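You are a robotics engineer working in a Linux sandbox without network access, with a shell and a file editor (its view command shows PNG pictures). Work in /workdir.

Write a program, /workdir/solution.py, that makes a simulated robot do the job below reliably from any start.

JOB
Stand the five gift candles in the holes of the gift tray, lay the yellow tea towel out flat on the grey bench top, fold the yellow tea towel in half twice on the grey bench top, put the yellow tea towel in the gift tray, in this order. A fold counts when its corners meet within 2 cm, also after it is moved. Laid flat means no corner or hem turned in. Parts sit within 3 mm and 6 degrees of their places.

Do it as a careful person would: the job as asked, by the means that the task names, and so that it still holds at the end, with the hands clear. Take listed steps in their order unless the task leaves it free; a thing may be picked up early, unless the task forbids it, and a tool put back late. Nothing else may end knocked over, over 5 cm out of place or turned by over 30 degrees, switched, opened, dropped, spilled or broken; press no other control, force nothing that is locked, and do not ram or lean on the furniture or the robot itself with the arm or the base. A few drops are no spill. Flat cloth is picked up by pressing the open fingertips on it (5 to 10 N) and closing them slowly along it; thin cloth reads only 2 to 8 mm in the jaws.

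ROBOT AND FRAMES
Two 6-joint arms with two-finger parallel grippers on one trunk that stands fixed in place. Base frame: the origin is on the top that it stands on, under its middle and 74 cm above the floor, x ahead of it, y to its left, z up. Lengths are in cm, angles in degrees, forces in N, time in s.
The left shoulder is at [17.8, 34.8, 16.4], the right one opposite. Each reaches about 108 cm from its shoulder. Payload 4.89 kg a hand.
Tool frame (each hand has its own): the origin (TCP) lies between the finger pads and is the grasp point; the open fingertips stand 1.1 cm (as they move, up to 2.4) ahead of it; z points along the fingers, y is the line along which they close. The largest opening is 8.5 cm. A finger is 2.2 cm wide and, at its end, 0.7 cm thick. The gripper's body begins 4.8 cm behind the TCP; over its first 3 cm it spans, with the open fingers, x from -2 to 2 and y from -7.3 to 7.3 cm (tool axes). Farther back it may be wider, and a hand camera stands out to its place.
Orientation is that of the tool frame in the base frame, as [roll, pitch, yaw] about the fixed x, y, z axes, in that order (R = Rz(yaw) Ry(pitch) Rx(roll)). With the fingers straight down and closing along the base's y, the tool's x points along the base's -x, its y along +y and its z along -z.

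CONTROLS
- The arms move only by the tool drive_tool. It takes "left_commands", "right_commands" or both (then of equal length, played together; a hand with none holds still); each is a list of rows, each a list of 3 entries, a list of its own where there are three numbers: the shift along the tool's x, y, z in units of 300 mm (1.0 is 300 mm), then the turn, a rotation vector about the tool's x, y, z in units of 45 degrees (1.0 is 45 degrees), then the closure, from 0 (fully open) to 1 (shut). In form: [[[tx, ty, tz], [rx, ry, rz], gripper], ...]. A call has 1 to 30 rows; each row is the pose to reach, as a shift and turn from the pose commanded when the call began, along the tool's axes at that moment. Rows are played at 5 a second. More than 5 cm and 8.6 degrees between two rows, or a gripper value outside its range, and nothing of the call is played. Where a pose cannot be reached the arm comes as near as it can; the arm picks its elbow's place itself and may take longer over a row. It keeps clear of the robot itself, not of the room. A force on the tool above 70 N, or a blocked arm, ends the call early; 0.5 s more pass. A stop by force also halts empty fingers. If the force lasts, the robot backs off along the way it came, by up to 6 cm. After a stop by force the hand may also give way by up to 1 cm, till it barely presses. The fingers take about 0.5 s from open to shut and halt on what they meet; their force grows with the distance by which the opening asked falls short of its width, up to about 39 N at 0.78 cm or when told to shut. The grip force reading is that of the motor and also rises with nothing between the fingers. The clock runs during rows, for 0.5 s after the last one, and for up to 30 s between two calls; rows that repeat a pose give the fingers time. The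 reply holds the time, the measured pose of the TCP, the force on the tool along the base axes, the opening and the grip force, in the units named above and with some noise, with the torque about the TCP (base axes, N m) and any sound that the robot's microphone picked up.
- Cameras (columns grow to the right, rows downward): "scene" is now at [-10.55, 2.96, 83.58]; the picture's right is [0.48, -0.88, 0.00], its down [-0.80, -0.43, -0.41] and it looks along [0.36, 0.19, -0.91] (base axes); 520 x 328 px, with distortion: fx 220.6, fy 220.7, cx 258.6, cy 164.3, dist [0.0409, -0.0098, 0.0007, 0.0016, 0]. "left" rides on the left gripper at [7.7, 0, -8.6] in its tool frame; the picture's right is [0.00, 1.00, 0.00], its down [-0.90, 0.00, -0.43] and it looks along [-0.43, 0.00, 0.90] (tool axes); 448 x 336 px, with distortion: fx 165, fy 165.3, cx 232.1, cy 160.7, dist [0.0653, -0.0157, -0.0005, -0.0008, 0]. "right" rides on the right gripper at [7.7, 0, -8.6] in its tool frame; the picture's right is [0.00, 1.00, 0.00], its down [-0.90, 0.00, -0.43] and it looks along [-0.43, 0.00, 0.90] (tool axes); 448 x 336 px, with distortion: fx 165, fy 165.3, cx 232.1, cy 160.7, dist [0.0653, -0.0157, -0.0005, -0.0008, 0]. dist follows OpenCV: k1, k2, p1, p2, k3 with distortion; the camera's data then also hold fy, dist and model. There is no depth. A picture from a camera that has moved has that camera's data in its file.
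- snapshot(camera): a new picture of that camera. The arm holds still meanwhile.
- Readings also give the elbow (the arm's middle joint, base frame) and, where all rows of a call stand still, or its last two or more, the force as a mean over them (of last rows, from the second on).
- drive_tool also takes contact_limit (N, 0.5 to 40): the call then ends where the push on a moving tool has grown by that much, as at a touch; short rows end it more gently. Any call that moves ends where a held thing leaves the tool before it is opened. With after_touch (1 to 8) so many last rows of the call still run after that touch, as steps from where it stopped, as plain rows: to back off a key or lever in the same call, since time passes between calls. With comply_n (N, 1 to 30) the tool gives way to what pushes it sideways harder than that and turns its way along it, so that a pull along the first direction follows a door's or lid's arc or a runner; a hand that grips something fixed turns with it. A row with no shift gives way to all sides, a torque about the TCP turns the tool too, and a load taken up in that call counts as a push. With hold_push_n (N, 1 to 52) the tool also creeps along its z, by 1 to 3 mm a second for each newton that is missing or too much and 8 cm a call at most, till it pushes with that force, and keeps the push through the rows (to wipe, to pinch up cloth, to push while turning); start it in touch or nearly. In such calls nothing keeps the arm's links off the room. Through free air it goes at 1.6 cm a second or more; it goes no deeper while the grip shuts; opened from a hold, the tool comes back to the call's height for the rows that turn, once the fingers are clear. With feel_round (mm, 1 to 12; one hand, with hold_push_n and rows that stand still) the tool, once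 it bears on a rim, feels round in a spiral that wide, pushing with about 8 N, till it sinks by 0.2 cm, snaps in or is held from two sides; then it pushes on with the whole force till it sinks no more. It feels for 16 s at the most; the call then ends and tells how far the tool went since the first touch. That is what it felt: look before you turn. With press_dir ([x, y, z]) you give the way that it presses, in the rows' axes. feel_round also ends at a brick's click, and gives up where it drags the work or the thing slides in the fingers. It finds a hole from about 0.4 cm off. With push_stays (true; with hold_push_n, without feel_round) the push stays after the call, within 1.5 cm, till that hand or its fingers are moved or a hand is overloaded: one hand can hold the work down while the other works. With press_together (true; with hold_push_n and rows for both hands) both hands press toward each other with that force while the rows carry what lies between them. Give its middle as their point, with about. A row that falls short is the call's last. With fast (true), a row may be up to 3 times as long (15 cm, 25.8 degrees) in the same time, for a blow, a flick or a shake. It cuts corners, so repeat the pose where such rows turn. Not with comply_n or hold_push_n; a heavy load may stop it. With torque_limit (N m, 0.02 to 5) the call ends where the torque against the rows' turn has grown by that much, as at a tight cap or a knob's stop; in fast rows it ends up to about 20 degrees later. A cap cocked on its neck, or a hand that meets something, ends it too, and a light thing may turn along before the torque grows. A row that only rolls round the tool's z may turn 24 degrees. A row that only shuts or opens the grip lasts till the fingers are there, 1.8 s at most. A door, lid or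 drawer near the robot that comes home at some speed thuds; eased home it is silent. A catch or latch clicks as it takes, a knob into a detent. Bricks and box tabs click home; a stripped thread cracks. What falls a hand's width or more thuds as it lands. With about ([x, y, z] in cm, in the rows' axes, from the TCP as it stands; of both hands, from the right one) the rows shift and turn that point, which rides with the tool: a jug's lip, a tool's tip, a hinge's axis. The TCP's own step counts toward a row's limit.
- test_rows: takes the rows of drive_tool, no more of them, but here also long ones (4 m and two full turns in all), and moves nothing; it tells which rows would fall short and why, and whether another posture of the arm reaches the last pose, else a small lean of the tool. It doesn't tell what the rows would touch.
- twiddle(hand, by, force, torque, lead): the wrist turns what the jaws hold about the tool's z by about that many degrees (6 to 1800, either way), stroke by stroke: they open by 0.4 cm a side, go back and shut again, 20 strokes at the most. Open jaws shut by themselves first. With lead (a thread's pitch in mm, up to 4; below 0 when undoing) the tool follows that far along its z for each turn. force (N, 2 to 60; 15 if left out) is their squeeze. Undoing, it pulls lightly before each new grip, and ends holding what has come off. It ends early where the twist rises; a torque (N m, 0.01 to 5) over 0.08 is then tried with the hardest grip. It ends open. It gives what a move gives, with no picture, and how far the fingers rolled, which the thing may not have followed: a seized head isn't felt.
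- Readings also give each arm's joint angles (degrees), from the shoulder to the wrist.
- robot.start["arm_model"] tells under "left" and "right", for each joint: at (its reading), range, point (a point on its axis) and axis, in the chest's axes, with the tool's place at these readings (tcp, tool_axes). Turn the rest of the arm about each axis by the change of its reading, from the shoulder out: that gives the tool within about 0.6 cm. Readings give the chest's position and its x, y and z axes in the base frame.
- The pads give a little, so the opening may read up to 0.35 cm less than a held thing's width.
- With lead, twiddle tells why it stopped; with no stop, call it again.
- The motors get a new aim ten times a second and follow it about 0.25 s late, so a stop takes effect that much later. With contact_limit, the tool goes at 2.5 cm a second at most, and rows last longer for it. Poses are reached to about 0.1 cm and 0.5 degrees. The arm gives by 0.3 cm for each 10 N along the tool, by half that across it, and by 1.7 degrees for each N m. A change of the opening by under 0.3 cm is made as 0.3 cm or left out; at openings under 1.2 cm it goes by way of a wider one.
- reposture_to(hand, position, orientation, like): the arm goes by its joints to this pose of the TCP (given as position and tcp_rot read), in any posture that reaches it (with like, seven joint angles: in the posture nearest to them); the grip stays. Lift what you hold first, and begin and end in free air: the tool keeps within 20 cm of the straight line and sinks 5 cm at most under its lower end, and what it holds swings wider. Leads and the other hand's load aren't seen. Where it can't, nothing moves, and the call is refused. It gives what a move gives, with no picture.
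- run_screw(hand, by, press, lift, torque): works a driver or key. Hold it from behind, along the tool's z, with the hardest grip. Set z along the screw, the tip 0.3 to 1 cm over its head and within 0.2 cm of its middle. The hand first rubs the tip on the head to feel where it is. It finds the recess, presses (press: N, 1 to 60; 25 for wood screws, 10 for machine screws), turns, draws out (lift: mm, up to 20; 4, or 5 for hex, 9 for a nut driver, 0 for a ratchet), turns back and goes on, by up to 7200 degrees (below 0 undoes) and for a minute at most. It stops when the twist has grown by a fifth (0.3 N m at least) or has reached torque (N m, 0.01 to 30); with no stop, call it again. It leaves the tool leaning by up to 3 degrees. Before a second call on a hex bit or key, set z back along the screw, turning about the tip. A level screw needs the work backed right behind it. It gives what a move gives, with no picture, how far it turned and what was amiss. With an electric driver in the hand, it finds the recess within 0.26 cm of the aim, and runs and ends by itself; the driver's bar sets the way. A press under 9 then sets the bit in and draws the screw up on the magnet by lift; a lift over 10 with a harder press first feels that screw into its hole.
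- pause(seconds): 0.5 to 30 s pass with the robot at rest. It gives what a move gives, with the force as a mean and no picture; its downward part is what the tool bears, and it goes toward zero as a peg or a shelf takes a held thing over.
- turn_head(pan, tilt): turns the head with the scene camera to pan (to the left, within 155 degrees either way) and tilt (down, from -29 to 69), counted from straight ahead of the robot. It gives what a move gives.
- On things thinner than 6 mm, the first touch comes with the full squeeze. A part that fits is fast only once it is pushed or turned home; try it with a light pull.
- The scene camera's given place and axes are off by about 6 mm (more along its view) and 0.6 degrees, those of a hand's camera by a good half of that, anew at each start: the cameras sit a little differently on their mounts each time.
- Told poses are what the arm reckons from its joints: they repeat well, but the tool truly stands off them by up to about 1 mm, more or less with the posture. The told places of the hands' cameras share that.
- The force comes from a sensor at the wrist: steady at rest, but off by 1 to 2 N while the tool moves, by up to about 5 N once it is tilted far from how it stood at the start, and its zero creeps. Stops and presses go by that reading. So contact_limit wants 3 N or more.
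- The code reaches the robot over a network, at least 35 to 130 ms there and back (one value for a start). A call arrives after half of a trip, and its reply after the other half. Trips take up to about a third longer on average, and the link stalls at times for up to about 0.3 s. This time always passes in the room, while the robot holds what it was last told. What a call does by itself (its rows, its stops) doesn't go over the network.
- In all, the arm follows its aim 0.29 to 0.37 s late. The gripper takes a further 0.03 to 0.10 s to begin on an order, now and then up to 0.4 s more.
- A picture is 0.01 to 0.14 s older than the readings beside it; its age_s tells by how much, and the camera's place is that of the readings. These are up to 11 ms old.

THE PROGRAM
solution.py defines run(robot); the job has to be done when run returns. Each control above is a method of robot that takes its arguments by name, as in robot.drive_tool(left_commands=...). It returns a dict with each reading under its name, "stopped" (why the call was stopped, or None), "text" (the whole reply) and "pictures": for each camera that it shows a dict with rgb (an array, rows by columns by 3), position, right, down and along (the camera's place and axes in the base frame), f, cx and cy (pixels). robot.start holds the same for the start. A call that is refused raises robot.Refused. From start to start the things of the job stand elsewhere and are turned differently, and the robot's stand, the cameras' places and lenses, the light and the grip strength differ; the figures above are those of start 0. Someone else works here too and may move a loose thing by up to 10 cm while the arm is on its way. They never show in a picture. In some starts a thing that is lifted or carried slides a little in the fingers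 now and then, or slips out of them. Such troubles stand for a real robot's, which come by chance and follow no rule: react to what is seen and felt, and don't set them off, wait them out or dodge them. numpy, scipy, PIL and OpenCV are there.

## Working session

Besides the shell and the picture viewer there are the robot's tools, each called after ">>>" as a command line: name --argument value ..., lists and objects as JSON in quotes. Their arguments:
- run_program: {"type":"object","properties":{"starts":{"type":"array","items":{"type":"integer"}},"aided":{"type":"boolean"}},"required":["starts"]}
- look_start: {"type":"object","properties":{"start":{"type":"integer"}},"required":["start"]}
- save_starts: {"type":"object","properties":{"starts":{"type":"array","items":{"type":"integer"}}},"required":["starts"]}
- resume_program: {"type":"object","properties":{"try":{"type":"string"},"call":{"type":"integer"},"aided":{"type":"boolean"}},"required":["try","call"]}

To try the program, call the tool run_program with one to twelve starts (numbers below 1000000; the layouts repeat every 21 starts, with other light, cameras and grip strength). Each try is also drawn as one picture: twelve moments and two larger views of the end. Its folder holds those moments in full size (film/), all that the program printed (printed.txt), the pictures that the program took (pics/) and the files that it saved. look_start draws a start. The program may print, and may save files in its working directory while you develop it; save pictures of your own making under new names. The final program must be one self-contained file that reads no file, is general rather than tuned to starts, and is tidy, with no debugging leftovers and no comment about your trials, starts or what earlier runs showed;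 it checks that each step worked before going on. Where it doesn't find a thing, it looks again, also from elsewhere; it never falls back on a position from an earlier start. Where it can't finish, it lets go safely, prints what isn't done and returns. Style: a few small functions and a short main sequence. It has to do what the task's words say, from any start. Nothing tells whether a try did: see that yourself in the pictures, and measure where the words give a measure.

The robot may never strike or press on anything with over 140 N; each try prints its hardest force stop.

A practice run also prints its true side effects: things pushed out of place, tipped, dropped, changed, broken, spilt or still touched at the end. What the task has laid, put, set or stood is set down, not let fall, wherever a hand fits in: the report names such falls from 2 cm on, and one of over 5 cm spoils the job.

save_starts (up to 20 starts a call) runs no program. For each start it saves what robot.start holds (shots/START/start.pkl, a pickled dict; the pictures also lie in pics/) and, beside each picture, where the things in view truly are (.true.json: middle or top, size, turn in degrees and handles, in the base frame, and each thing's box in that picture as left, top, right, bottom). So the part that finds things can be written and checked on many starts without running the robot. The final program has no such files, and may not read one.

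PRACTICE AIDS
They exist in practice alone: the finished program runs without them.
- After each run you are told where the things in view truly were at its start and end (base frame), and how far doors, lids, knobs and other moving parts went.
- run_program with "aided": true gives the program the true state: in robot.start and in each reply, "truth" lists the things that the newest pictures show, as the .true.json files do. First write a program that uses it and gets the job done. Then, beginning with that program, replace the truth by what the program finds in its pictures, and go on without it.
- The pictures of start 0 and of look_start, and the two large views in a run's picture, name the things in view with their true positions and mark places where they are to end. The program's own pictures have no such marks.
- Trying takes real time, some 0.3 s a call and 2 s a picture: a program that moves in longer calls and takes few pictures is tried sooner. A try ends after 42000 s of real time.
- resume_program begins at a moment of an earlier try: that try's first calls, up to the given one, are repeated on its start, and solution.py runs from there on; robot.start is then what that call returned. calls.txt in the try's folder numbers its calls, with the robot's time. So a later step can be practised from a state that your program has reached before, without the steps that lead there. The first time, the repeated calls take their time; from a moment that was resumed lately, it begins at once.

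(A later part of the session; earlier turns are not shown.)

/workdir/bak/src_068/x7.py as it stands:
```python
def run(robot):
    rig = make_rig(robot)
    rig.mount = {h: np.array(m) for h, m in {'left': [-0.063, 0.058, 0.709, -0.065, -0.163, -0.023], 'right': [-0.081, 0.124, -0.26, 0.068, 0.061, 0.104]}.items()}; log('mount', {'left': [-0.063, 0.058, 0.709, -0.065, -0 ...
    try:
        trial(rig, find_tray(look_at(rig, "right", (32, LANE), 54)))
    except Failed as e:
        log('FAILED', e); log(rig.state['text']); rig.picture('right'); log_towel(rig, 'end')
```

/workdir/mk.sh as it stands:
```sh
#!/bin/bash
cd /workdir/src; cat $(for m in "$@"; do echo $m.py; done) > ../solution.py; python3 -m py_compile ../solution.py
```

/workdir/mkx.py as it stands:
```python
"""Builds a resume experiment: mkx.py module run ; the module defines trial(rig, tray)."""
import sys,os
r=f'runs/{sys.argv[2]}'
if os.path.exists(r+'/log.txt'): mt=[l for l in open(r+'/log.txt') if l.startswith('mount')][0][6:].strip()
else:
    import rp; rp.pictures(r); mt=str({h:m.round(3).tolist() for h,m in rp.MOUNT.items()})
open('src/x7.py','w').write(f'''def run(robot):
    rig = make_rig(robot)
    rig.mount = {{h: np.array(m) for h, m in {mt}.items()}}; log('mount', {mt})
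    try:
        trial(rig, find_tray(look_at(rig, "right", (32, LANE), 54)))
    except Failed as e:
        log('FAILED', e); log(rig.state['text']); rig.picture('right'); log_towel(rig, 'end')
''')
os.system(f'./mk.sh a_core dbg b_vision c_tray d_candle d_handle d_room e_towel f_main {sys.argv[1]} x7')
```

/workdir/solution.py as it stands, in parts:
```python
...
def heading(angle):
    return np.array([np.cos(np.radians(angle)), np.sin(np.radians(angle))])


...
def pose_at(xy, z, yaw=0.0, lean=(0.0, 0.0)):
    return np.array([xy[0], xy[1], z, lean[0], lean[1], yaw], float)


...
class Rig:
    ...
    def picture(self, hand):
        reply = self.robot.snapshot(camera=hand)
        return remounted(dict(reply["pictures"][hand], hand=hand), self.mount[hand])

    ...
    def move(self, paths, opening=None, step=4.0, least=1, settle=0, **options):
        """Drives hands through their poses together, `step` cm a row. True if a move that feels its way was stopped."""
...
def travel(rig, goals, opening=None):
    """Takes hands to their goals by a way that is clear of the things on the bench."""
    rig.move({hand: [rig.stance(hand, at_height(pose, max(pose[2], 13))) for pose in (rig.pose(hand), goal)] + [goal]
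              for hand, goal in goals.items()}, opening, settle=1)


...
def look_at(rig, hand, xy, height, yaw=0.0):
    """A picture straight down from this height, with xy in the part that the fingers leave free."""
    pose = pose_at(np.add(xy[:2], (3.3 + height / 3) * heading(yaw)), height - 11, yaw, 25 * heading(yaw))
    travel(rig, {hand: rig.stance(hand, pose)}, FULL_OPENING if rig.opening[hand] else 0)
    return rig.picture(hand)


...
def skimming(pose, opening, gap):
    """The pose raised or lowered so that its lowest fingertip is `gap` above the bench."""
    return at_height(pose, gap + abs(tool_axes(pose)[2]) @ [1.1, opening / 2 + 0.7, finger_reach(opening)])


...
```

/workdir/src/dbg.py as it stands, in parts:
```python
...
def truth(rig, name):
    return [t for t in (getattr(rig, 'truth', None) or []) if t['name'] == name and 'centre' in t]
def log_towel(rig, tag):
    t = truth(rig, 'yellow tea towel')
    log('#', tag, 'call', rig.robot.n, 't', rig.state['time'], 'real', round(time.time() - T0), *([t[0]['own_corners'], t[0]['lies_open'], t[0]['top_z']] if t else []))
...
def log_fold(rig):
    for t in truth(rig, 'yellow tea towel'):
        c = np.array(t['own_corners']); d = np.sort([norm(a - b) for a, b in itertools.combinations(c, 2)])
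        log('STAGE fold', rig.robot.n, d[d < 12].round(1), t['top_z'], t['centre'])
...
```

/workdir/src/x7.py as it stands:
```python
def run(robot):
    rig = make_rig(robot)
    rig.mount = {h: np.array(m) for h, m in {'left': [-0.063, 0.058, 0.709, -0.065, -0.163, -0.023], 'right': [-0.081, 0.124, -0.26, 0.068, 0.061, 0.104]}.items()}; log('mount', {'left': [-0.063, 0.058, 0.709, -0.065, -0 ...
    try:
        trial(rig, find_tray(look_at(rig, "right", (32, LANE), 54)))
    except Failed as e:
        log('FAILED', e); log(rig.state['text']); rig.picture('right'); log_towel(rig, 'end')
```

```bash
cd /workdir; cat runs/068_start269/calls.txt | sed -n 560,612p | cut -c1-160; cat src/a_core.py
```

```text
560 1405.7 s drive_tool
561 1405.8 s snapshot
562 1412.0 s drive_tool
563 1415.7 s drive_tool
564 1419.2 s drive_tool
565 1420.9 s drive_tool
566 1426.0 s drive_tool
567 1429.7 s drive_tool
568 1429.7 s snapshot
569 1430.0 s snapshot
570 1431.5 s drive_tool
571 1431.5 s snapshot
572 1431.8 s snapshot
573 1437.7 s drive_tool
574 1437.8 s snapshot
575 1438.0 s snapshot
576 1442.5 s drive_tool
577 1444.0 s drive_tool
578 1445.5 s drive_tool
579 1447.4 s drive_tool
580 1452.3 s drive_tool
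581 1456.5 s drive_tool
582 1456.6 s snapshot
583 1458.6 s drive_tool
584 1460.1 s drive_tool
585 1460.1 s snapshot
586 1463.1 s drive_tool
587 1464.6 s drive_tool
588 1466.9 s drive_tool
589 1469.2 s drive_tool
590 1472.0 s drive_tool
591 1474.3 s drive_tool
592 1477.4 s drive_tool
593 1480.5 s drive_tool
594 1480.5 s snapshot
595 1486.8 s drive_tool
596 1490.5 s drive_tool
597 1494.0 s drive_tool
598 1495.6 s drive_tool
599 1498.9 s drive_tool
600 1502.8 s drive_tool
601 1509.5 s drive_tool
602 1512.8 s drive_tool
603 1514.3 s drive_tool
604 1515.8 s drive_tool
605 1517.9 s drive_tool
606 1524.4 s drive_tool
607 1526.9 s drive_tool
608 1526.9 s snapshot
609 1528.8 s drive_tool
610 1530.2 s drive_tool
611 1530.3 s snapshot
612 1535.7 s drive_tool
"""Stands five candles in the gift tray, then spreads and folds the tea towel and lays it in the tray.

Lengths are in cm, angles in degrees. A hand's pose is [x, y, z, lean_x, lean_y, yaw]: the fingers
point down and are turned by yaw, then the wrist is tipped toward (lean_x, lean_y).
"""
import contextlib
import itertools

import cv2
import numpy as np
from numpy.linalg import norm
from scipy import ndimage, optimize
from scipy.spatial.transform import Rotation

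HANDS = ("left", "right")
SIDE = {"left": 1, "right": -1}
UP = np.array([0.0, 0.0, 1.0])
BENCH_FRONT, BACK_WALL, LEFT_WALL = 55.0, -23.6, 83.0
FULL_OPENING = 8.5


class Failed(Exception):
    """A step did not work."""


# ---------------------------------------------------------------- geometry

def heading(angle):
    return np.array([np.cos(np.radians(angle)), np.sin(np.radians(angle))])


def bearing(vector):
    return np.degrees(np.arctan2(vector[1], vector[0]))


def wrap(angle, period=360.0):
    return (angle + period / 2) % period - period / 2


def unit(vector):
    return vector / np.maximum(norm(vector, axis=-1, keepdims=True), 1e-9)


def pose_at(xy, z, yaw=0.0, lean=(0.0, 0.0)):
    return np.array([xy[0], xy[1], z, lean[0], lean[1], yaw], float)


def shifted(pose, shift):
    return pose + np.r_[shift, np.zeros(6 - len(shift))]


def at_height(pose, z):
    return shifted(pose, UP * (z - pose[2]))


def tool_axes(pose):
    lean = Rotation.from_rotvec([-pose[4], pose[3], 0], degrees=True)
    return (lean * Rotation.from_euler("z", pose[5], degrees=True)).as_matrix() * [-1, 1, -1]


def pose_from(position, axes, near_yaw=0.0):
    back = -axes[:, 2]
    pose = pose_at(position, position[2], 0, unit(back[:2]) * bearing([back[2], norm(back[:2])]))
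    turned = tool_axes(pose).T @ axes[:, 0]
    pose[5] = near_yaw + wrap(-bearing(turned) - near_yaw)
    return pose


def segment_distance(points, a, b):
    along = np.clip((points - a) @ (b - a) / ((b - a) @ (b - a)), 0, 1)
    return norm(points - a - along[..., None] * (b - a), axis=-1)


# ---------------------------------------------------------------- the robot

def rows_from(start, poses, openings):
    axes = tool_axes(start)
    return [[(axes.T @ (pose - start)[:3] / 30).tolist(),
             (Rotation.from_matrix(axes.T @ tool_axes(pose)).as_rotvec(degrees=True) / 45).tolist(),
             float(np.clip(1 - opening / FULL_OPENING, 0, 1))] for pose, opening in zip(poses, openings)]


class Rig:
    """The robot, driven by poses in the base frame."""

    def __init__(self, robot):
        self.robot, self.state = robot, robot.start
        self.yaw = dict.fromkeys(HANDS, 0.0)
        self.opening = {hand: min(self.width(hand), FULL_OPENING) for hand in HANDS}
        self.mount = {camera: np.zeros(6) for camera in HANDS}
        self.base = {hand: np.add(robot.start["arm_model"][hand]["point"][0], robot.start["chest position"])
                     for hand in HANDS}

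    def pose(self, hand):
        axes = Rotation.from_euler("xyz", self.state[hand + "_tcp_rot"], degrees=True).as_matrix()
        return pose_from(self.state[hand + "_position"], axes, self.yaw[hand])

    def width(self, hand):
        return self.state[hand + "_width"]

    def holds(self, hand):
        return self.opening[hand] == 0 and self.width(hand) > 0.08

    def picture(self, hand):
        reply = self.robot.snapshot(camera=hand)
        self.truth = reply.get("truth")  # dbg
        return remounted(dict(reply["pictures"][hand], hand=hand), self.mount[hand])

    def margin(self, hand, pose):
        """How far the arm is from its limits, from itself, the head's post and the walls."""
        mirror = np.array([1, -1 if hand == "left" else 1, 1])
        base, tcp = self.base[hand] * mirror, pose[:3] * mirror
        x, y, z = tool_axes(pose).T * mirror
        wrist = tcp - 24.2 * z
        radius = norm((wrist - base)[:2])
        if radius < 15:
            return radius - 35
        out = np.r_[heading(bearing(wrist - base) - np.degrees(np.arcsin(13.4 / radius))), 0]
        side = np.array([-out[1], out[0], 0])
        link = unit(np.cross(z, side))
        forearm_end = wrist - 10 * link - 12.7 * side
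        ahead, above = (forearm_end - base) @ out, (forearm_end - base)[2]
        reach = np.hypot(ahead, above)
        if not 13 < reach < 80:
            return min(reach - 13, 80 - reach) - 1
        shoulder = np.arctan2(ahead, above) - np.arccos((42.5 ** 2 + reach ** 2 - 39.2 ** 2) / (85 * reach))
        elbow = base + 42.5 * (np.sin(shoulder) * out + np.cos(shoulder) * UP)
        turned = bearing(out) - mirror[1] * pose[5]
        roll = turned + wrap(bearing([-link @ x, np.cross(-link, x) @ z]) - turned)
        spread = np.outer((-1, 1), y) * (self.opening[hand] or self.width(hand)) / 2
        parts = np.array([forearm_end, wrist - 10 * link, wrist, tcp - 12 * z, tcp - 6 * z + 4 * y, tcp - 6 * z - 4 * y,
                          *(tcp + spread), tcp + z, tcp + 7.7 * x - 9.6 * z])
        radii = np.array([7.5, 6.8, 5.5, 5, 5.3, 5.3, 3.6, 3.6, 3 if self.opening[hand] else 3 + self.width(hand), 3.7])
        bodies = [(base * [1, 1, 0], base, 7.3), (base, base + 14 * side, 7.1),
                  (base + 13.8 * side, elbow + 13.8 * side, 7.2), (0 * UP, 2 * UP, 5.2), (0 * UP, 85 * UP, 3.5)]
        gaps = [np.min(segment_distance(parts, a, b) - radii) - size for a, b, size in bodies]
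        walls = [min(elbow[0], (elbow + 19.5 * side)[0]) - 7.5 - BACK_WALL,
                 LEFT_WALL - 7 - max((np.array([forearm_end, wrist, parts[-1]]) * mirror)[:, 1])]
        limits = [80 - reach, reach - 13, radius - 19.8, (170 - abs(roll)) / 5, (0.96 - abs(z @ side)) * 50]
        return min(gaps + walls + limits)

    def apart(self, left, right):
        """The least distance between the arms at these poses, as seen from above."""
        lines = []
        for hand, pose in zip(HANDS, (left, right)):
            joints = [pose[:2], pose[:2] - 24.2 * tool_axes(pose)[:2, 2], self.base[hand][:2] - (0, 12 * SIDE[hand])]
            lines.append(np.linspace(joints[:2], joints[1:], 20).reshape(-1, 2))
        return norm(lines[0][:, None] - lines[1], axis=-1).min()

    def stance(self, hand, pose, ways=range(0, 360, 20)):
        """The pose, tipped as little as gives the arm room, toward one of the bearings in `ways`."""
        for lean in (0, 10, 20, 30, 40, 50):
            options = [shifted(pose, np.r_[0, 0, 0, lean * heading(way)]) for way in (ways if lean else [0])]
            best = max(options, key=lambda option: self.margin(hand, option))
            if self.margin(hand, best) > 0.5:
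                return best
        raise Failed(f"the {hand} hand can't reach {pose[:3].round()}")

    def route(self, hands, a, b, depth=3):
        """Poses of the hands that lead from a to b, by a detour where an arm would lack room."""
        between = np.linspace(a, b, 17)
        room = np.array([[self.margin(hand, pose) for hand, pose in zip(hands, poses)] for poses in between])
        lack = (np.minimum(room[[0, -1]].min(0) - 0.5, 0) - room).max(1)
        if depth == 0 or lack.max() <= 0:
            return [b]
        away = 8 * (len(hands) == 1 and min(a[0, 2], b[0, 2]) > 12)
        via = np.array([self.stance(hand, shifted(pose, away * unit((pose[:3] - self.base[hand])[:2])))
                        for hand, pose in zip(hands, between[lack.argmax()])])
        return self.route(hands, a, via, depth - 1) + self.route(hands, via, b, depth - 1)

    def move(self, paths, opening=None, step=4.0, least=1, settle=0, **options):
        """Drives hands through their poses together, `step` cm a row. True if a move that feels its way was stopped."""
        hands = list(paths)
        points = [np.array([self.pose(hand) for hand in hands])]
        opened_by = 0
        for goal in np.stack([np.atleast_2d(path) for path in paths.values()], 1):
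            for corner in self.route(hands, points[-1], goal):
                way = corner - points[-1]
                turn = norm(way[:, 3:5], axis=1) + abs(way[:, 5])
                count = max(least, norm(way[:, :3], axis=1).max() / step, turn.max() / 8)
                points.extend(np.linspace(points[-1], corner, int(np.ceil(count)) + 1)[1:])
            opened_by = opened_by or len(points) - 1
        points = np.array(points + points[-1:] * settle)
        check_path(self, paths, points)  # dbg
        openings = [np.interp(range(len(points)), [0, opened_by], [now, now if opening is None else opening])
                    for now in map(self.opening.get, hands)]
        for first in range(1, len(points), 30):
            commands, part = {}, slice(first, first + 30)
            for k, hand in enumerate(hands):
                commands[hand + "_commands"] = rows_from(points[first - 1, k], points[part, k], openings[k][part])
                self.yaw[hand], self.opening[hand] = points[part, k, 5].mean(), openings[k][part][-1]
            try:
                self.state = self.robot.drive_tool(**commands, **options)
            except self.robot.Refused as refusal:
                raise Failed(str(refusal)) from refusal
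            log_move(self, paths)  # dbg
            short = max(norm((self.pose(hand) - goal)[:3]) for hand, goal in zip(hands, points[part][-1]))
            if "left the tool" in self.state["text"] and all(map(self.opening.get, hands)):
                ends = dict(zip(hands, points[-1]))     # open fingers have only brushed something
                return self.move(ends, opening, step, 1, settle, **options)
            if self.state["stopped"] and options:
                return True
            if self.state["stopped"] or "out of reach" in self.state["text"] and short > 1:
                raise Failed(self.state["stopped"] or "a pose is out of reach")
        return False

    def grip(self, hands, opening):
        self.move({hand: self.pose(hand) for hand in hands}, opening)


def finger_reach(opening):
    """How far the fingertips stand ahead of the TCP."""
    return 2.4 - 1.3 * (opening / FULL_OPENING) ** 2.6


def travel(rig, goals, opening=None):
    """Takes hands to their goals by a way that is clear of the things on the bench."""
    rig.move({hand: [rig.stance(hand, at_height(pose, max(pose[2], 13))) for pose in (rig.pose(hand), goal)] + [goal]
              for hand, goal in goals.items()}, opening, settle=1)


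def park(rig, *hands):
    travel(rig, {hand: pose_at((46, 26 if hand == "left" else -52), 22) for hand in hands})


def let_go(rig, *hands):
    """Lowers what the hands hold until it bears, opens them and draws them back."""
    for hand in hands:
        with contextlib.suppress(Failed):
            rig.move({hand: rig.pose(hand)}, settle=3)
            if rig.holds(hand):
                rig.move({hand: at_height(rig.pose(hand), 2)}, step=0.5, contact_limit=5)
        with contextlib.suppress(Failed):
            rig.grip([hand], rig.opening[hand] or min(rig.width(hand) + 2.4, FULL_OPENING))
            rig.move({hand: backed_off(rig.pose(hand))}, step=1.5)


def look_at(rig, hand, xy, height, yaw=0.0):
    """A picture straight down from this height, with xy in the part that the fingers leave free."""
    pose = pose_at(np.add(xy[:2], (3.3 + height / 3) * heading(yaw)), height - 11, yaw, 25 * heading(yaw))
    travel(rig, {hand: rig.stance(hand, pose)}, FULL_OPENING if rig.opening[hand] else 0)
    return rig.picture(hand)
```

```bash
cd /workdir; SOL=bak/final_068.py python3 mkx.py y3 068_start269; tail -12 solution.py
```

```text
        print(f"Not done: {'; '.join(to_do) or 'the last check'}. Reason: {trouble}")
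        log("FAILED", trouble)  # dbg
def trial(rig, tray):
    log('tray', tray.middle, tray.yaw)
    put_in_tray(rig, tray); check_packed(rig, 1.1)
def run(robot):
    rig = make_rig(robot)
    rig.mount = {h: np.array(m) for h, m in {'left': [-0.064, 0.286, -0.535, 0.033, 0.078, 0.22], 'right': [0.152, -0.103, 0.325, -0.231, 0.115, -0.084]}.items()}; log('mount', {'left': [-0.064, 0.286, -0.535, 0.033, 0.078, 0.22], 'right': [0.152, -0.103, 0.325, -0.231, 0.115, -0.084]})
    try:
        trial(rig, find_tray(look_at(rig, "right", (32, LANE), 54)))
    except Failed as e:
        log('FAILED', e); log(rig.state['text']); rig.picture('right'); log_towel(rig, 'end')
```

>>> resume_program --try "068_start269" --call 582 --aided true

```text
start 269: the program ran to its end; ended at 1531 s after 35 calls; force stops 0; side effects: none; picture: runs/069_start269/film.png
truly, at the start (base frame, cm): gift tray middle [30.2, 19.7, 1.5], turned 101.0 degrees; gift candle middle [48.8, 44.6, 3.5], turned 90.0 degrees; gift candle middle [42.0, 44.5, 3.5], turned 90.0 degrees; gift candle middle [35.8, 52.6, 1.9], turned -178.0 degrees; gift candle middle [27.7, 43.7, 3.5], turned 142.0 degrees; gift candle middle [21.6, 44.4, 3.5], turned 90.0 degrees; yellow tea towel middle [32.2, -14.5, 2.0], its own corners [[21.5, -19.4, 0.1], [27.7, -12.0, 0.1], [30.4, 1.8, 0.1], [48.7, -18.0, 0.1]], 24% lying open; grey bench top top [15.7, -10.4, 0.0], turned -90.0 degrees; gift tray top [30.8, 16.8, 0.5], turned 101.0 degrees; tealight pack middle [49.2, -46.8, 1.0], turned 93.0 degrees; green t-shirt middle [15.7, 69.3, 3.6], its own corners (two of the hem, then the upper outer ends) [[23.6, 69.0, 0.3], [16.1, 67.1, 0.2], [13.8, 79.3, 0.1], [21.6, 62.2, 0.3]],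 the middle of its top edge [6.3, 74.6, 0.2], 18% lying open; birthday candle pack middle [41.4, -46.8, 0.9], turned 93.0 degrees; candle board middle [35.2, 44.5, 0.5], turned 90.0 degrees; matchbox middle [33.8, -46.8, 0.8], turned 93.0 degrees; green mailer right inner wall middle [39.5, -58.6, 0.2], turned to 0.0 degrees (shut 90.0, open 0.0); green mailer right wall top middle [39.5, -62.1, 0.2], turned to 0.0 degrees (shut 90.0, open 0.0)
truly, at the end (base frame, cm): gift tray middle [33.9, 20.0, 1.5], turned 90.0 degrees; gift candle middle [40.1, 31.6, 3.1], turned -17.0 degrees; gift candle middle [33.9, 31.5, 3.1], turned 19.0 degrees; gift candle middle [21.4, 31.5, 3.1], turned -133.0 degrees; gift candle middle [46.3, 31.5, 3.1], turned 96.0 degrees; gift candle middle [27.6, 31.4, 3.1], turned 56.0 degrees; yellow tea towel middle [33.7, 17.2, 0.9], its own corners [[22.0, 8.9, 0.9], [21.7, 8.6, 0.7], [22.2, 8.4, 0.6], [22.1, 10.2, 1.8]], 26% lying open; grey bench top top [15.7, -10.4, 0.0], turned -90.0 degrees; gift tray top [34.0, 17.1, 0.5], turned 90.0 degrees; tealight pack middle [49.2, -46.8, 1.0], turned 93.0 degrees; birthday candle pack middle [41.4, -46.8, 0.9], turned 93.0 degrees; green mailer right inner wall middle [39.5, -58.6, 0.2], turned to 0.0 degrees (shut 90.0, open 0.0); green mailer right wall top middle [39.5, -62.1, 0.2], turned to 0.0 degrees (shut 90.0, open 0.0); matchbox middle [33.8, -46.8, 0.8], turned 93.0 degrees; green mailer right front ear middle [48.6, -66.7, 0.2], turned to -0.0 degrees (shut 90.0, open 0.0); green mailer right outer wall middle [39.5, -65.7, 0.2], turned to -0.0 degrees (shut 90.0, open 0.0)
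truly, parts that move: green mailer right inner wall turns from 90 (shut) to 0 (open) degrees: 0 at the start, 0 to 0 on the way, 0 at the end; green mailer right wall top turns from 90 (shut) to 0 (open) degrees: 0 at the start, 0 to 0 on the way, 0 at the end; green mailer right front ear turns from 90 (shut) to 0 (open) degrees: -0 at the start, -0 to -0 on the way, -0 at the end; green mailer right outer wall turns from 90 (shut) to 0 (open) degrees: -0 at the start, -0 to -0 on the way, -0 at the end; green mailer right lid wing turns from 90 (shut) to 0 (open) degrees: 0 at the start, 0 to 0 on the way, 0 at the end
```

```bash
cd /workdir; grep -v '^   \. ' runs/069_start269/log.txt | cut -c1-220; ls runs/069_start269 runs/069_start269/pics
```

```text
mount {'left': [-0.064, 0.286, -0.535, 0.033, 0.078, 0.22], 'right': [0.152, -0.103, 0.325, -0.231, 0.115, -0.084]}
  contrast 0.71
tray [34.01 19.98] 90.1142230296135
  contrast 0.72
# survey call 5 t 1461.5 real 2953 [[51.9, -25.5, 0.3], [51.7, -25.7, 0.1], [52.1, -25.0, 0.1], [50.7, -25.3, 1.4]] 0.26 1.7
  area 437 [51.22 -1.01] [ 51.98 -25.82] [33.62 -1.19] [ 34.6  -26.19]
  contrast 0.71
# survey call 14 t 1483.9 real 3008 [[57.3, -25.5, 0.1], [57.0, -25.7, 0.1], [57.4, -25.0, -0.1], [56.1, -25.3, 1.3]] 0.25 1.7
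  area 440 [57.64 -0.87] [ 57.3  -25.87] [39.94 -0.55] [ 39.88 -25.71]
# low call 17 t 1494.1 real 3019 [[57.2, -25.4, 1.4], [56.9, -25.6, 1.1], [57.3, -24.9, 1.2], [55.8, -25.3, 1.9]] 0.25 2.1
# shut call 20 t 1499.4 real 3041 [[56.9, -25.3, 2.4], [56.6, -25.5, 2.1], [56.9, -24.9, 2.2], [55.9, -25.3, 1.9]] 0.25 2.4
widths [0.4, 0.48]
# carry call 23 t 1506.8 real 3083 [[34.1, -5.8, 25.0], [33.9, -6.1, 24.8], [34.5, -5.8, 25.0], [33.7, -5.4, 24.2]] 0.08 25.2
depth [] [1.4 1.3 1.5 0.4]
# carry call 26 t 1517.0 real 3141 [[22.2, 10.6, 3.7], [21.8, 10.6, 3.5], [22.3, 10.3, 3.8], [22.2, 11.1, 2.9]] 0.24 3.8
depth [] [1.3 1.2 1.6 0.4]
# slip_out call 28 t 1518.5 real 3150 [[22.5, 10.9, 4.4], [22.1, 10.6, 4.0], [22.5, 10.6, 4.1], [22.5, 11.8, 3.9]] 0.25 4.4
# slip_out call 30 t 1520.0 real 3157 [[22.0, 8.9, 0.9], [21.7, 8.6, 0.7], [22.2, 8.4, 0.6], [22.1, 10.2, 1.8]] 0.26 2.2
# slip_out call 32 t 1522.2 real 3159 [[22.0, 8.9, 0.9], [21.7, 8.6, 0.7], [22.2, 8.4, 0.6], [22.1, 10.2, 1.8]] 0.26 2.2
  contrast 0.62
STAGE fold 35 [0.5 0.5 0.6 1.6 2.  2.2] 2.2 [33.7, 17.2, 0.9]
excess [0.09 0.77] [ -8.61 -12.49] [ 8.72 12.92]
runs/069_start269:
calls.txt
d000_survey.png
d001_survey.png
d002_tray_survey.png
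film
film.png
log.txt
pics
printed.txt
solution.py

runs/069_start269/pics:
640_right.json
640_right.png
642_right.json
642_right.png
645_right.json
645_right.png
655_right.json
655_right.png
658_right.json
658_right.png
661_right.json
661_right.png
664_right.json
664_right.png
667_right.json
667_right.png
669_right.json
669_right.png
671_right.json
671_right.png
673_right.json
673_right.png
676_left.json
676_left.png
```

```bash
cd /workdir; python3 - <<'E'
import cv2,numpy as np
d='runs/069_start269/pics/'
ims=[cv2.resize(cv2.imread(d+n+'_right.png'),None,fx=1.5,fy=1.5,interpolation=cv2.INTER_CUBIC) for n in ('658','661','667','669','671','673')]
cv2.imwrite('v/a.png',np.vstack([np.hstack(ims[:3]),np.hstack(ims[3:])]))
E
```

```text
(no output)
```

View /workdir/v/a.png

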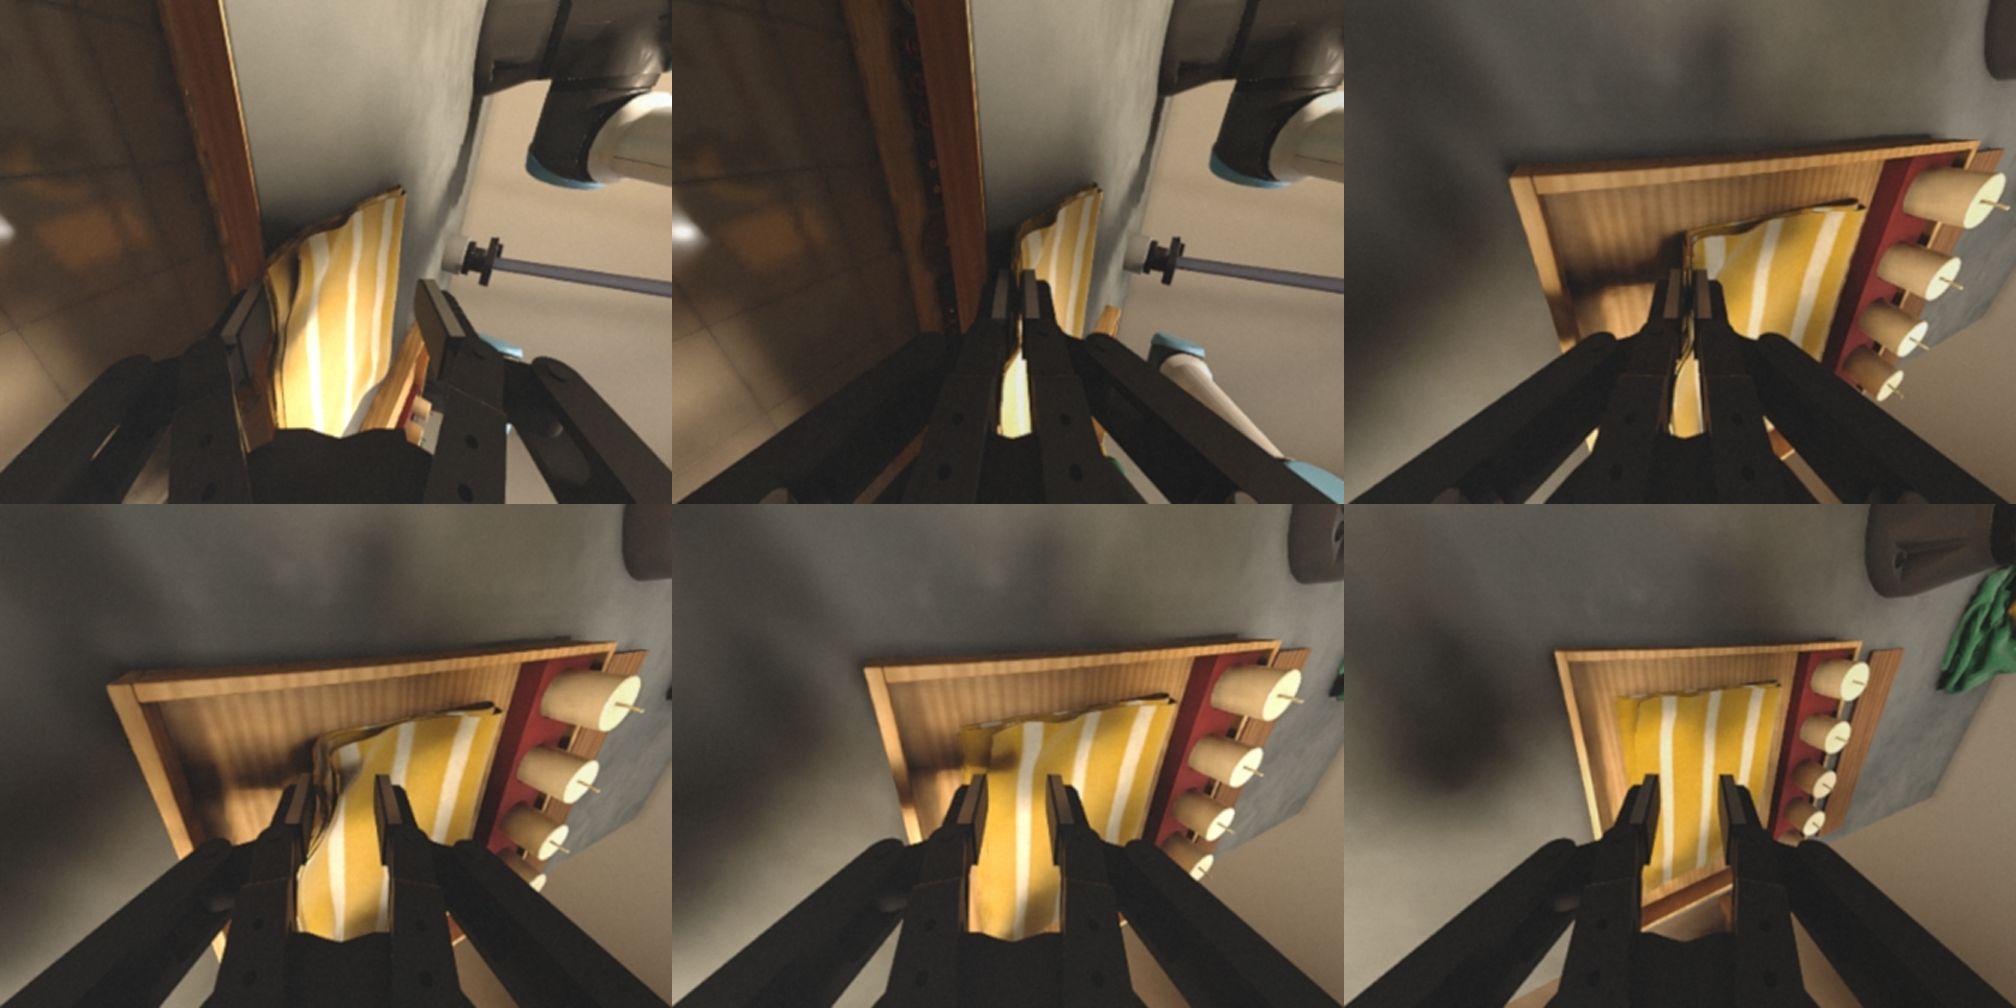

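```bash
cd /workdir; cat > src/y6.py <<'E'
def trial(rig, tray):
    def look(tag):
        rig.picture('right'); log_towel(rig, tag); log_fold(rig)
    look('begin')
    c = np.array(truth(rig, 'yellow tea towel')[0]['own_corners'])[:3].mean(0)[:2]
    for name, way, plan in (('skim', 0, ((8, 8), (8, 1.0), (3, 0.9), (-1, 0.8), (-1, 8))),
                            ('skim+press', 0, ((8, 8), (8, 0.8), (3, 0.6), (0.5, 0.6), (0.5, 0.2), (0.5, 8))),
                            ('press2', 0, ((2.5, 8), (2.5, 2), (2.5, 0.1), (2.5, 0.1), (2.5, 8))),
                            ('skim low', 0, ((8, 8), (8, 0.6), (3, 0.45), (-1, 0.45), (-1, 8)))):
        path = [skimming(pose_at(c + (0, 1) - back * heading(way), 0, way), 0, gap) for back, gap in plan]
        travel(rig, {'right': path[0]}, 0)
        rig.move({'right': path[:-1]}, step=0.8)
        look(name + ' down')
        rig.move({'right': path[-1]}, step=0.8, settle=3)
        look(name)
    look_at(rig, 'right', c, 20); look('end')
E
SOL=bak/final_068.py python3 mkx.py y6 069_start269; tail -3 solution.py
```

```text
        trial(rig, find_tray(look_at(rig, "right", (32, LANE), 54)))
    except Failed as e:
        log('FAILED', e); log(rig.state['text']); rig.picture('right'); log_towel(rig, 'end')
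```

>>> resume_program --try "068_start269" --call 582 --aided true

```text
start 269: the program ran to its end; ended at 1502 s after 26 calls; force stops 0; side effects: none; picture: runs/070_start269/film.png
truly, at the start (base frame, cm): gift tray middle [30.2, 19.7, 1.5], turned 101.0 degrees; gift candle middle [48.8, 44.6, 3.5], turned 90.0 degrees; gift candle middle [42.0, 44.5, 3.5], turned 90.0 degrees; gift candle middle [35.8, 52.6, 1.9], turned -178.0 degrees; gift candle middle [27.7, 43.7, 3.5], turned 142.0 degrees; gift candle middle [21.6, 44.4, 3.5], turned 90.0 degrees; yellow tea towel middle [32.2, -14.5, 2.0], its own corners [[21.5, -19.4, 0.1], [27.7, -12.0, 0.1], [30.4, 1.8, 0.1], [48.7, -18.0, 0.1]], 24% lying open; grey bench top top [15.7, -10.4, 0.0], turned -90.0 degrees; gift tray top [30.8, 16.8, 0.5], turned 101.0 degrees; tealight pack middle [49.2, -46.8, 1.0], turned 93.0 degrees; green t-shirt middle [15.7, 69.3, 3.6], its own corners (two of the hem, then the upper outer ends) [[23.6, 69.0, 0.3], [16.1, 67.1, 0.2], [13.8, 79.3, 0.1], [21.6, 62.2, 0.3]], the middle of its top edge [6.3, 74.6, 0.2], 18% lying open; birthday candle pack middle [41.4, -46.8, 0.9], turned 93.0 degrees; candle board middle [35.2, 44.5, 0.5], turned 90.0 degrees; matchbox middle [33.8, -46.8, 0.8], turned 93.0 degrees; green mailer right inner wall middle [39.5, -58.6, 0.2], turned to 0.0 degrees (shut 90.0, open 0.0); green mailer right wall top middle [39.5, -62.1, 0.2], turned to 0.0 degrees (shut 90.0, open 0.0)
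truly, at the end (base frame, cm): gift tray middle [33.9, 20.0, 1.5], turned 90.0 degrees; gift candle middle [40.1, 31.6, 3.1], turned -17.0 degrees; gift candle middle [33.9, 31.5, 3.1], turned 19.0 degrees; gift candle middle [21.4, 31.5, 3.1], turned -133.0 degrees; gift candle middle [46.3, 31.5, 3.1], turned 96.0 degrees; gift candle middle [27.6, 31.4, 3.1], turned 56.0 degrees; yellow tea towel middle [49.7, -15.4, 0.2], its own corners [[59.4, -20.3, -5.6], [59.1, -20.4, -5.9], [58.7, -19.7, -6.1], [60.4, -18.0, -5.5]], 24% lying open; grey bench top top [15.7, -10.4, 0.0], turned -90.0 degrees; gift tray top [34.0, 17.1, 0.5], turned 90.0 degrees; tealight pack middle [49.2, -46.8, 1.0], turned 93.0 degrees; candle board middle [35.2, 44.5, 0.5], turned 90.0 degrees; birthday candle pack middle [41.4, -46.8, 0.9], turned 93.0 degrees; green mailer right inner wall middle [39.5, -58.6, 0.2], turned to 0.0 degrees (shut 90.0, open 0.0); green mailer right wall top middle [39.5, -62.1, 0.2], turned to 0.0 degrees (shut 90.0, open 0.0); green mailer right front ear middle [48.6, -66.7, 0.2], turned to -0.0 degrees (shut 90.0, open 0.0)
truly, parts that move: green mailer right inner wall turns from 90 (shut) to 0 (open) degrees: 0 at the start, 0 to 0 on the way, 0 at the end; green mailer right wall top turns from 90 (shut) to 0 (open) degrees: 0 at the start, 0 to 0 on the way, 0 at the end; green mailer right outer wall turns from 90 (shut) to 0 (open) degrees: -0 at the start, -0 to -0 on the way, -0 at the end; green mailer right front ear turns from 90 (shut) to 0 (open) degrees: -0 at the start, -0 to -0 on the way, -0 at the end
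```

```bash
cd /workdir; cat runs/070_start269/log.txt | cut -c1-220
```

```text
mount {'left': [-0.064, 0.286, -0.535, 0.033, 0.078, 0.22], 'right': [0.152, -0.103, 0.325, -0.231, 0.115, -0.084]}
   . 1 t=1458.1 right [ 53.38 -15.69  43.06  25.1   -0.02   0.18] F [0.4, 0.1, -1.3] w 8.51 0.1
  contrast 0.71
# begin call 3 t 1458.1 real 3 [[51.9, -25.5, 0.3], [51.7, -25.7, 0.1], [52.1, -25.0, 0.1], [50.7, -25.3, 1.4]] 0.26 1.7
STAGE fold 3 [0.3 0.6 0.8 1.6 1.7 1.9] 1.7 [43.1, -13.9, 0.4]
   . 4 t=1462.5 right [ 43.79 -24.4   10.38  -0.2   -0.     0.1 ] F [0.9, 0.0, -0.7] w 0.0 29.5
   . 5 t=1467.7 right [ 52.84 -24.45   3.14   0.3    0.3   -0.4 ] F [-0.2, 0.4, -1.3] w 0.0 29.2
# skim down call 6 t 1467.7 real 21 [[52.1, -25.4, 0.4], [52.0, -25.6, 0.2], [52.4, -25.0, 0.1], [53.6, -24.2, 0.6]] 0.26 2.4
STAGE fold 6 [0.3 0.6 0.7 1.5 1.9 2.2] 2.4 [43.7, -13.8, 0.5]
   . 7 t=1471.1 right [ 52.9  -24.44  10.38   0.    -0.4    0.1 ] F [0.7, 0.0, -1.6] w 0.0 28.9
# skim call 8 t 1471.1 real 26 [[52.1, -25.4, 0.3], [52.0, -25.6, 0.1], [52.4, -25.0, 0.1], [53.5, -24.2, 0.9]] 0.26 2.4
STAGE fold 8 [0.3 0.5 0.7 1.6 1.9 2.2] 2.4 [43.7, -13.8, 0.5]
   . 9 t=1473.0 right [ 43.94 -24.45  10.44  -0.1    0.3    0.1 ] F [0.5, -0.1, -0.9] w 0.0 29.5
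   . 10 t=1478.1 right [ 51.44 -24.37   2.81   0.2   -0.2    0.1 ] F [-1.2, -0.3, 7.1] w 0.0 29.1
# skim+press down call 11 t 1478.1 real 43 [[56.8, -24.3, 0.4], [56.6, -24.6, 0.2], [56.8, -23.8, 0.1], [58.2, -22.6, 0.6]] 0.25 2.3
STAGE fold 11 [0.4 0.6 0.8 1.9 2.2 2.6] 2.3 [46.0, -14.8, 0.5]
   . 12 t=1481.4 right [ 51.34 -24.38  10.2   -0.1    0.3    0.1 ] F [0.4, 0.2, -1.3] w 0.0 29.0
# skim+press call 13 t 1481.4 real 50 [[56.7, -24.3, 0.3], [56.6, -24.5, 0.1], [56.8, -23.8, 0.1], [57.9, -22.7, 0.9]] 0.26 2.4
STAGE fold 13 [0.3 0.5 0.7 1.7 2.1 2.4] 2.4 [45.9, -14.8, 0.5]
   . 14 t=1482.9 right [ 49.38 -24.44  10.35  -0.    -0.2   -0.4 ] F [1.0, 0.4, -0.5] w 0.0 28.9
   . 15 t=1486.2 right [ 49.42 -24.34   2.82  -0.1   -0.2    0.1 ] F [-0.6, -0.2, 6.6] w 0.0 29.2
# press2 down call 16 t 1486.2 real 59 [[56.7, -24.3, 0.3], [56.6, -24.5, 0.1], [56.8, -23.8, 0.1], [57.9, -22.7, 0.9]] 0.26 2.3
STAGE fold 16 [0.3 0.5 0.7 1.7 2.1 2.4] 2.3 [45.9, -14.8, 0.5]
   . 17 t=1489.6 right [ 49.41 -24.36  10.13  -0.1   -0.2    0.1 ] F [0.8, -0.2, -1.3] w 0.0 29.3
# press2 call 18 t 1489.6 real 66 [[56.7, -24.3, 0.3], [56.6, -24.5, 0.1], [56.8, -23.8, 0.1], [57.9, -22.7, 0.9]] 0.26 2.4
STAGE fold 18 [0.3 0.5 0.7 1.7 2.1 2.4] 2.4 [45.9, -14.8, 0.5]
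   . 19 t=1491.3 right [ 43.91 -24.46  10.37   0.2    0.4    0.  ] F [1.2, 0.2, -0.5] w 0.0 28.8
   . 20 t=1496.6 right [ 52.87 -24.36   2.87  -0.2    0.1   -0.  ] F [0.0, 0.2, -0.1] w 0.0 29.1
# skim low down call 21 t 1496.6 real 84 [[59.9, -20.6, -5.1], [59.6, -20.7, -5.4], [59.4, -20.0, -5.7], [60.6, -18.3, -5.3]] 0.24 2.5
STAGE fold 21 [0.4 0.8 1.  2.1 2.4 2.6] 2.5 [49.8, -15.4, 0.2]
   . 22 t=1499.9 right [ 52.96 -24.39  10.37  -0.    -0.3   -0.  ] F [0.1, 0.7, -1.6] w 0.0 28.7
# skim low call 23 t 1499.9 real 94 [[59.4, -20.3, -5.6], [59.1, -20.4, -5.9], [58.7, -19.7, -6.1], [60.4, -18.0, -5.5]] 0.24 2.2
STAGE fold 23 [0.4 0.8 1.  2.5 2.5 2.8] 2.2 [49.7, -15.4, 0.2]
   . 24 t=1502.1 right [ 61.88 -25.38   9.    25.1    0.41   0.09] F [0.2, -0.1, -1.6] w 0.0 29.4
# end call 26 t 1502.1 real 96 [[59.4, -20.3, -5.6], [59.1, -20.4, -5.9], [58.7, -19.7, -6.1], [60.4, -18.0, -5.5]] 0.24 2.2
STAGE fold 26 [0.4 0.8 1.  2.5 2.5 2.8] 2.2 [49.7, -15.4, 0.2]
```

```bash
cd /workdir; ls runs/070_start269/pics/*.png; python3 - <<'E'
import cv2,numpy as np,glob
fs=sorted(glob.glob('runs/070_start269/pics/*_right.png'))
ims=[cv2.resize(cv2.imread(n),None,fx=1.5,fy=1.5,interpolation=cv2.INTER_CUBIC) for n in fs[-10:-4]]
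cv2.imwrite('v/a.png',np.vstack([np.hstack(ims[:3]),np.hstack(ims[3:])]))
E
```

```text
runs/070_start269/pics/641_right.png
runs/070_start269/pics/643_right.png
runs/070_start269/pics/644_right.png
runs/070_start269/pics/647_right.png
runs/070_start269/pics/649_right.png
runs/070_start269/pics/652_right.png
runs/070_start269/pics/654_right.png
runs/070_start269/pics/657_right.png
runs/070_start269/pics/659_right.png
runs/070_start269/pics/662_right.png
runs/070_start269/pics/664_right.png
runs/070_start269/pics/666_right.png
runs/070_start269/pics/667_right.png
```

View /workdir/v/a.png

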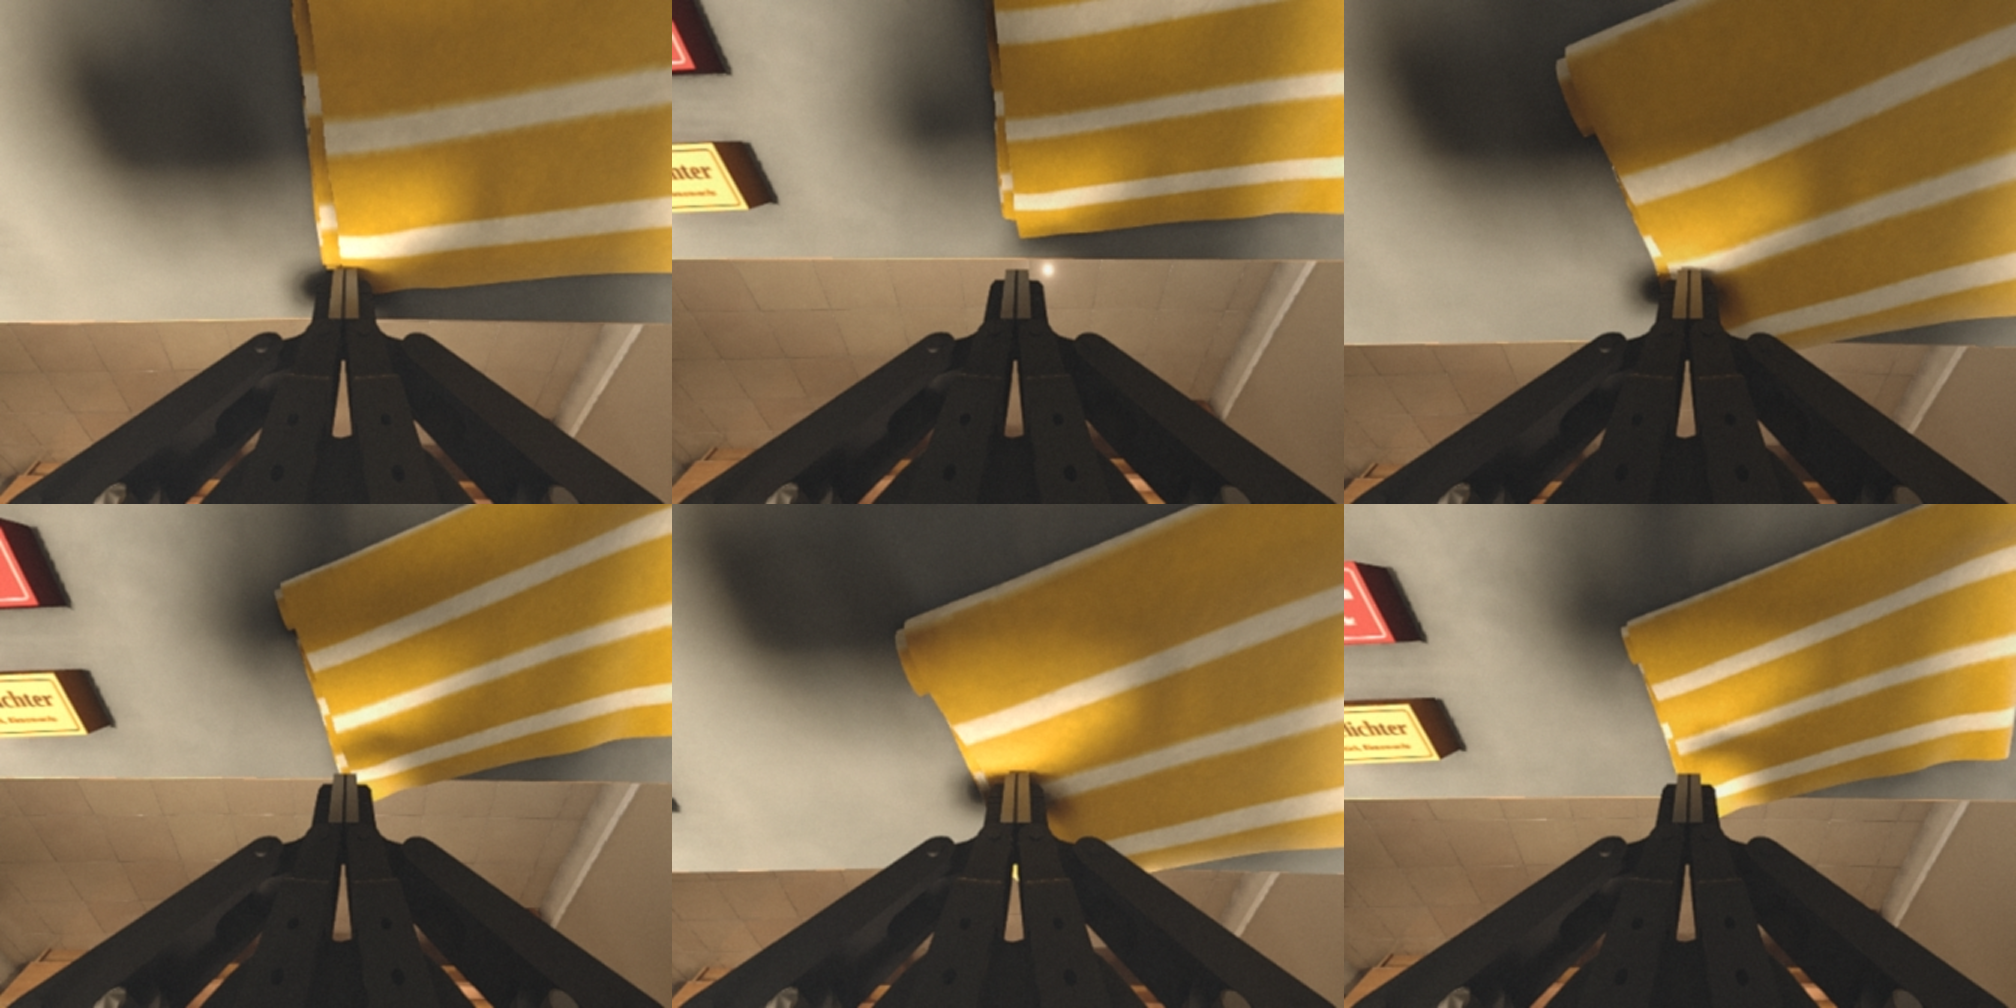

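```bash
cd /workdir; cat > src/y6.py <<'E'
def side_views(rig, c):
    for pose in (pose_at(c + (9, 0), 5, 90, (50, 0)), pose_at(c + (1, -7), 5, 0, (0, 0)), pose_at(c + (0, -9), 7, 90, (0, -30))):
        try:
            travel(rig, {'right': pose}, 8.5); rig.picture('right')
        except Failed as e: log(e)
def trial(rig, tray):
    def look(tag):
        rig.picture('right'); log_towel(rig, tag); log_fold(rig)
    look('begin')
    c = np.array(truth(rig, 'yellow tea towel')[0]['own_corners'])[:3].mean(0)[:2]
    travel(rig, {'right': pose_at(c + (0, -5), 4, 90, (0, 0))}, 8.5); rig.picture('right')
    travel(rig, {'right': pose_at(c + (0, -3), 4, 180, (0, 0))}, 8.5); rig.picture('right')
    for name, way, back in (('pat 2.5', 0, 2.5), ('pat 1.5', 0, 1.5), ('pat .7', 0, 0.7)):
        path = [skimming(pose_at(c + (0, 1) - back * heading(way), 0, way), 0, gap) for gap in (8, 2.5, 0.2, 0.2, 8)]
        travel(rig, {'right': path[0]}, 0)
        rig.move({'right': path[:-1]}, step=0.8, settle=3)
        look(name + ' down')
        rig.move({'right': path[-1]}, step=0.8, settle=3)
        look(name)
E
SOL=bak/final_068.py python3 mkx.py y6 069_start269; tail -3 solution.py
```

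```text
        trial(rig, find_tray(look_at(rig, "right", (32, LANE), 54)))
    except Failed as e:
        log('FAILED', e); log(rig.state['text']); rig.picture('right'); log_towel(rig, 'end')
```

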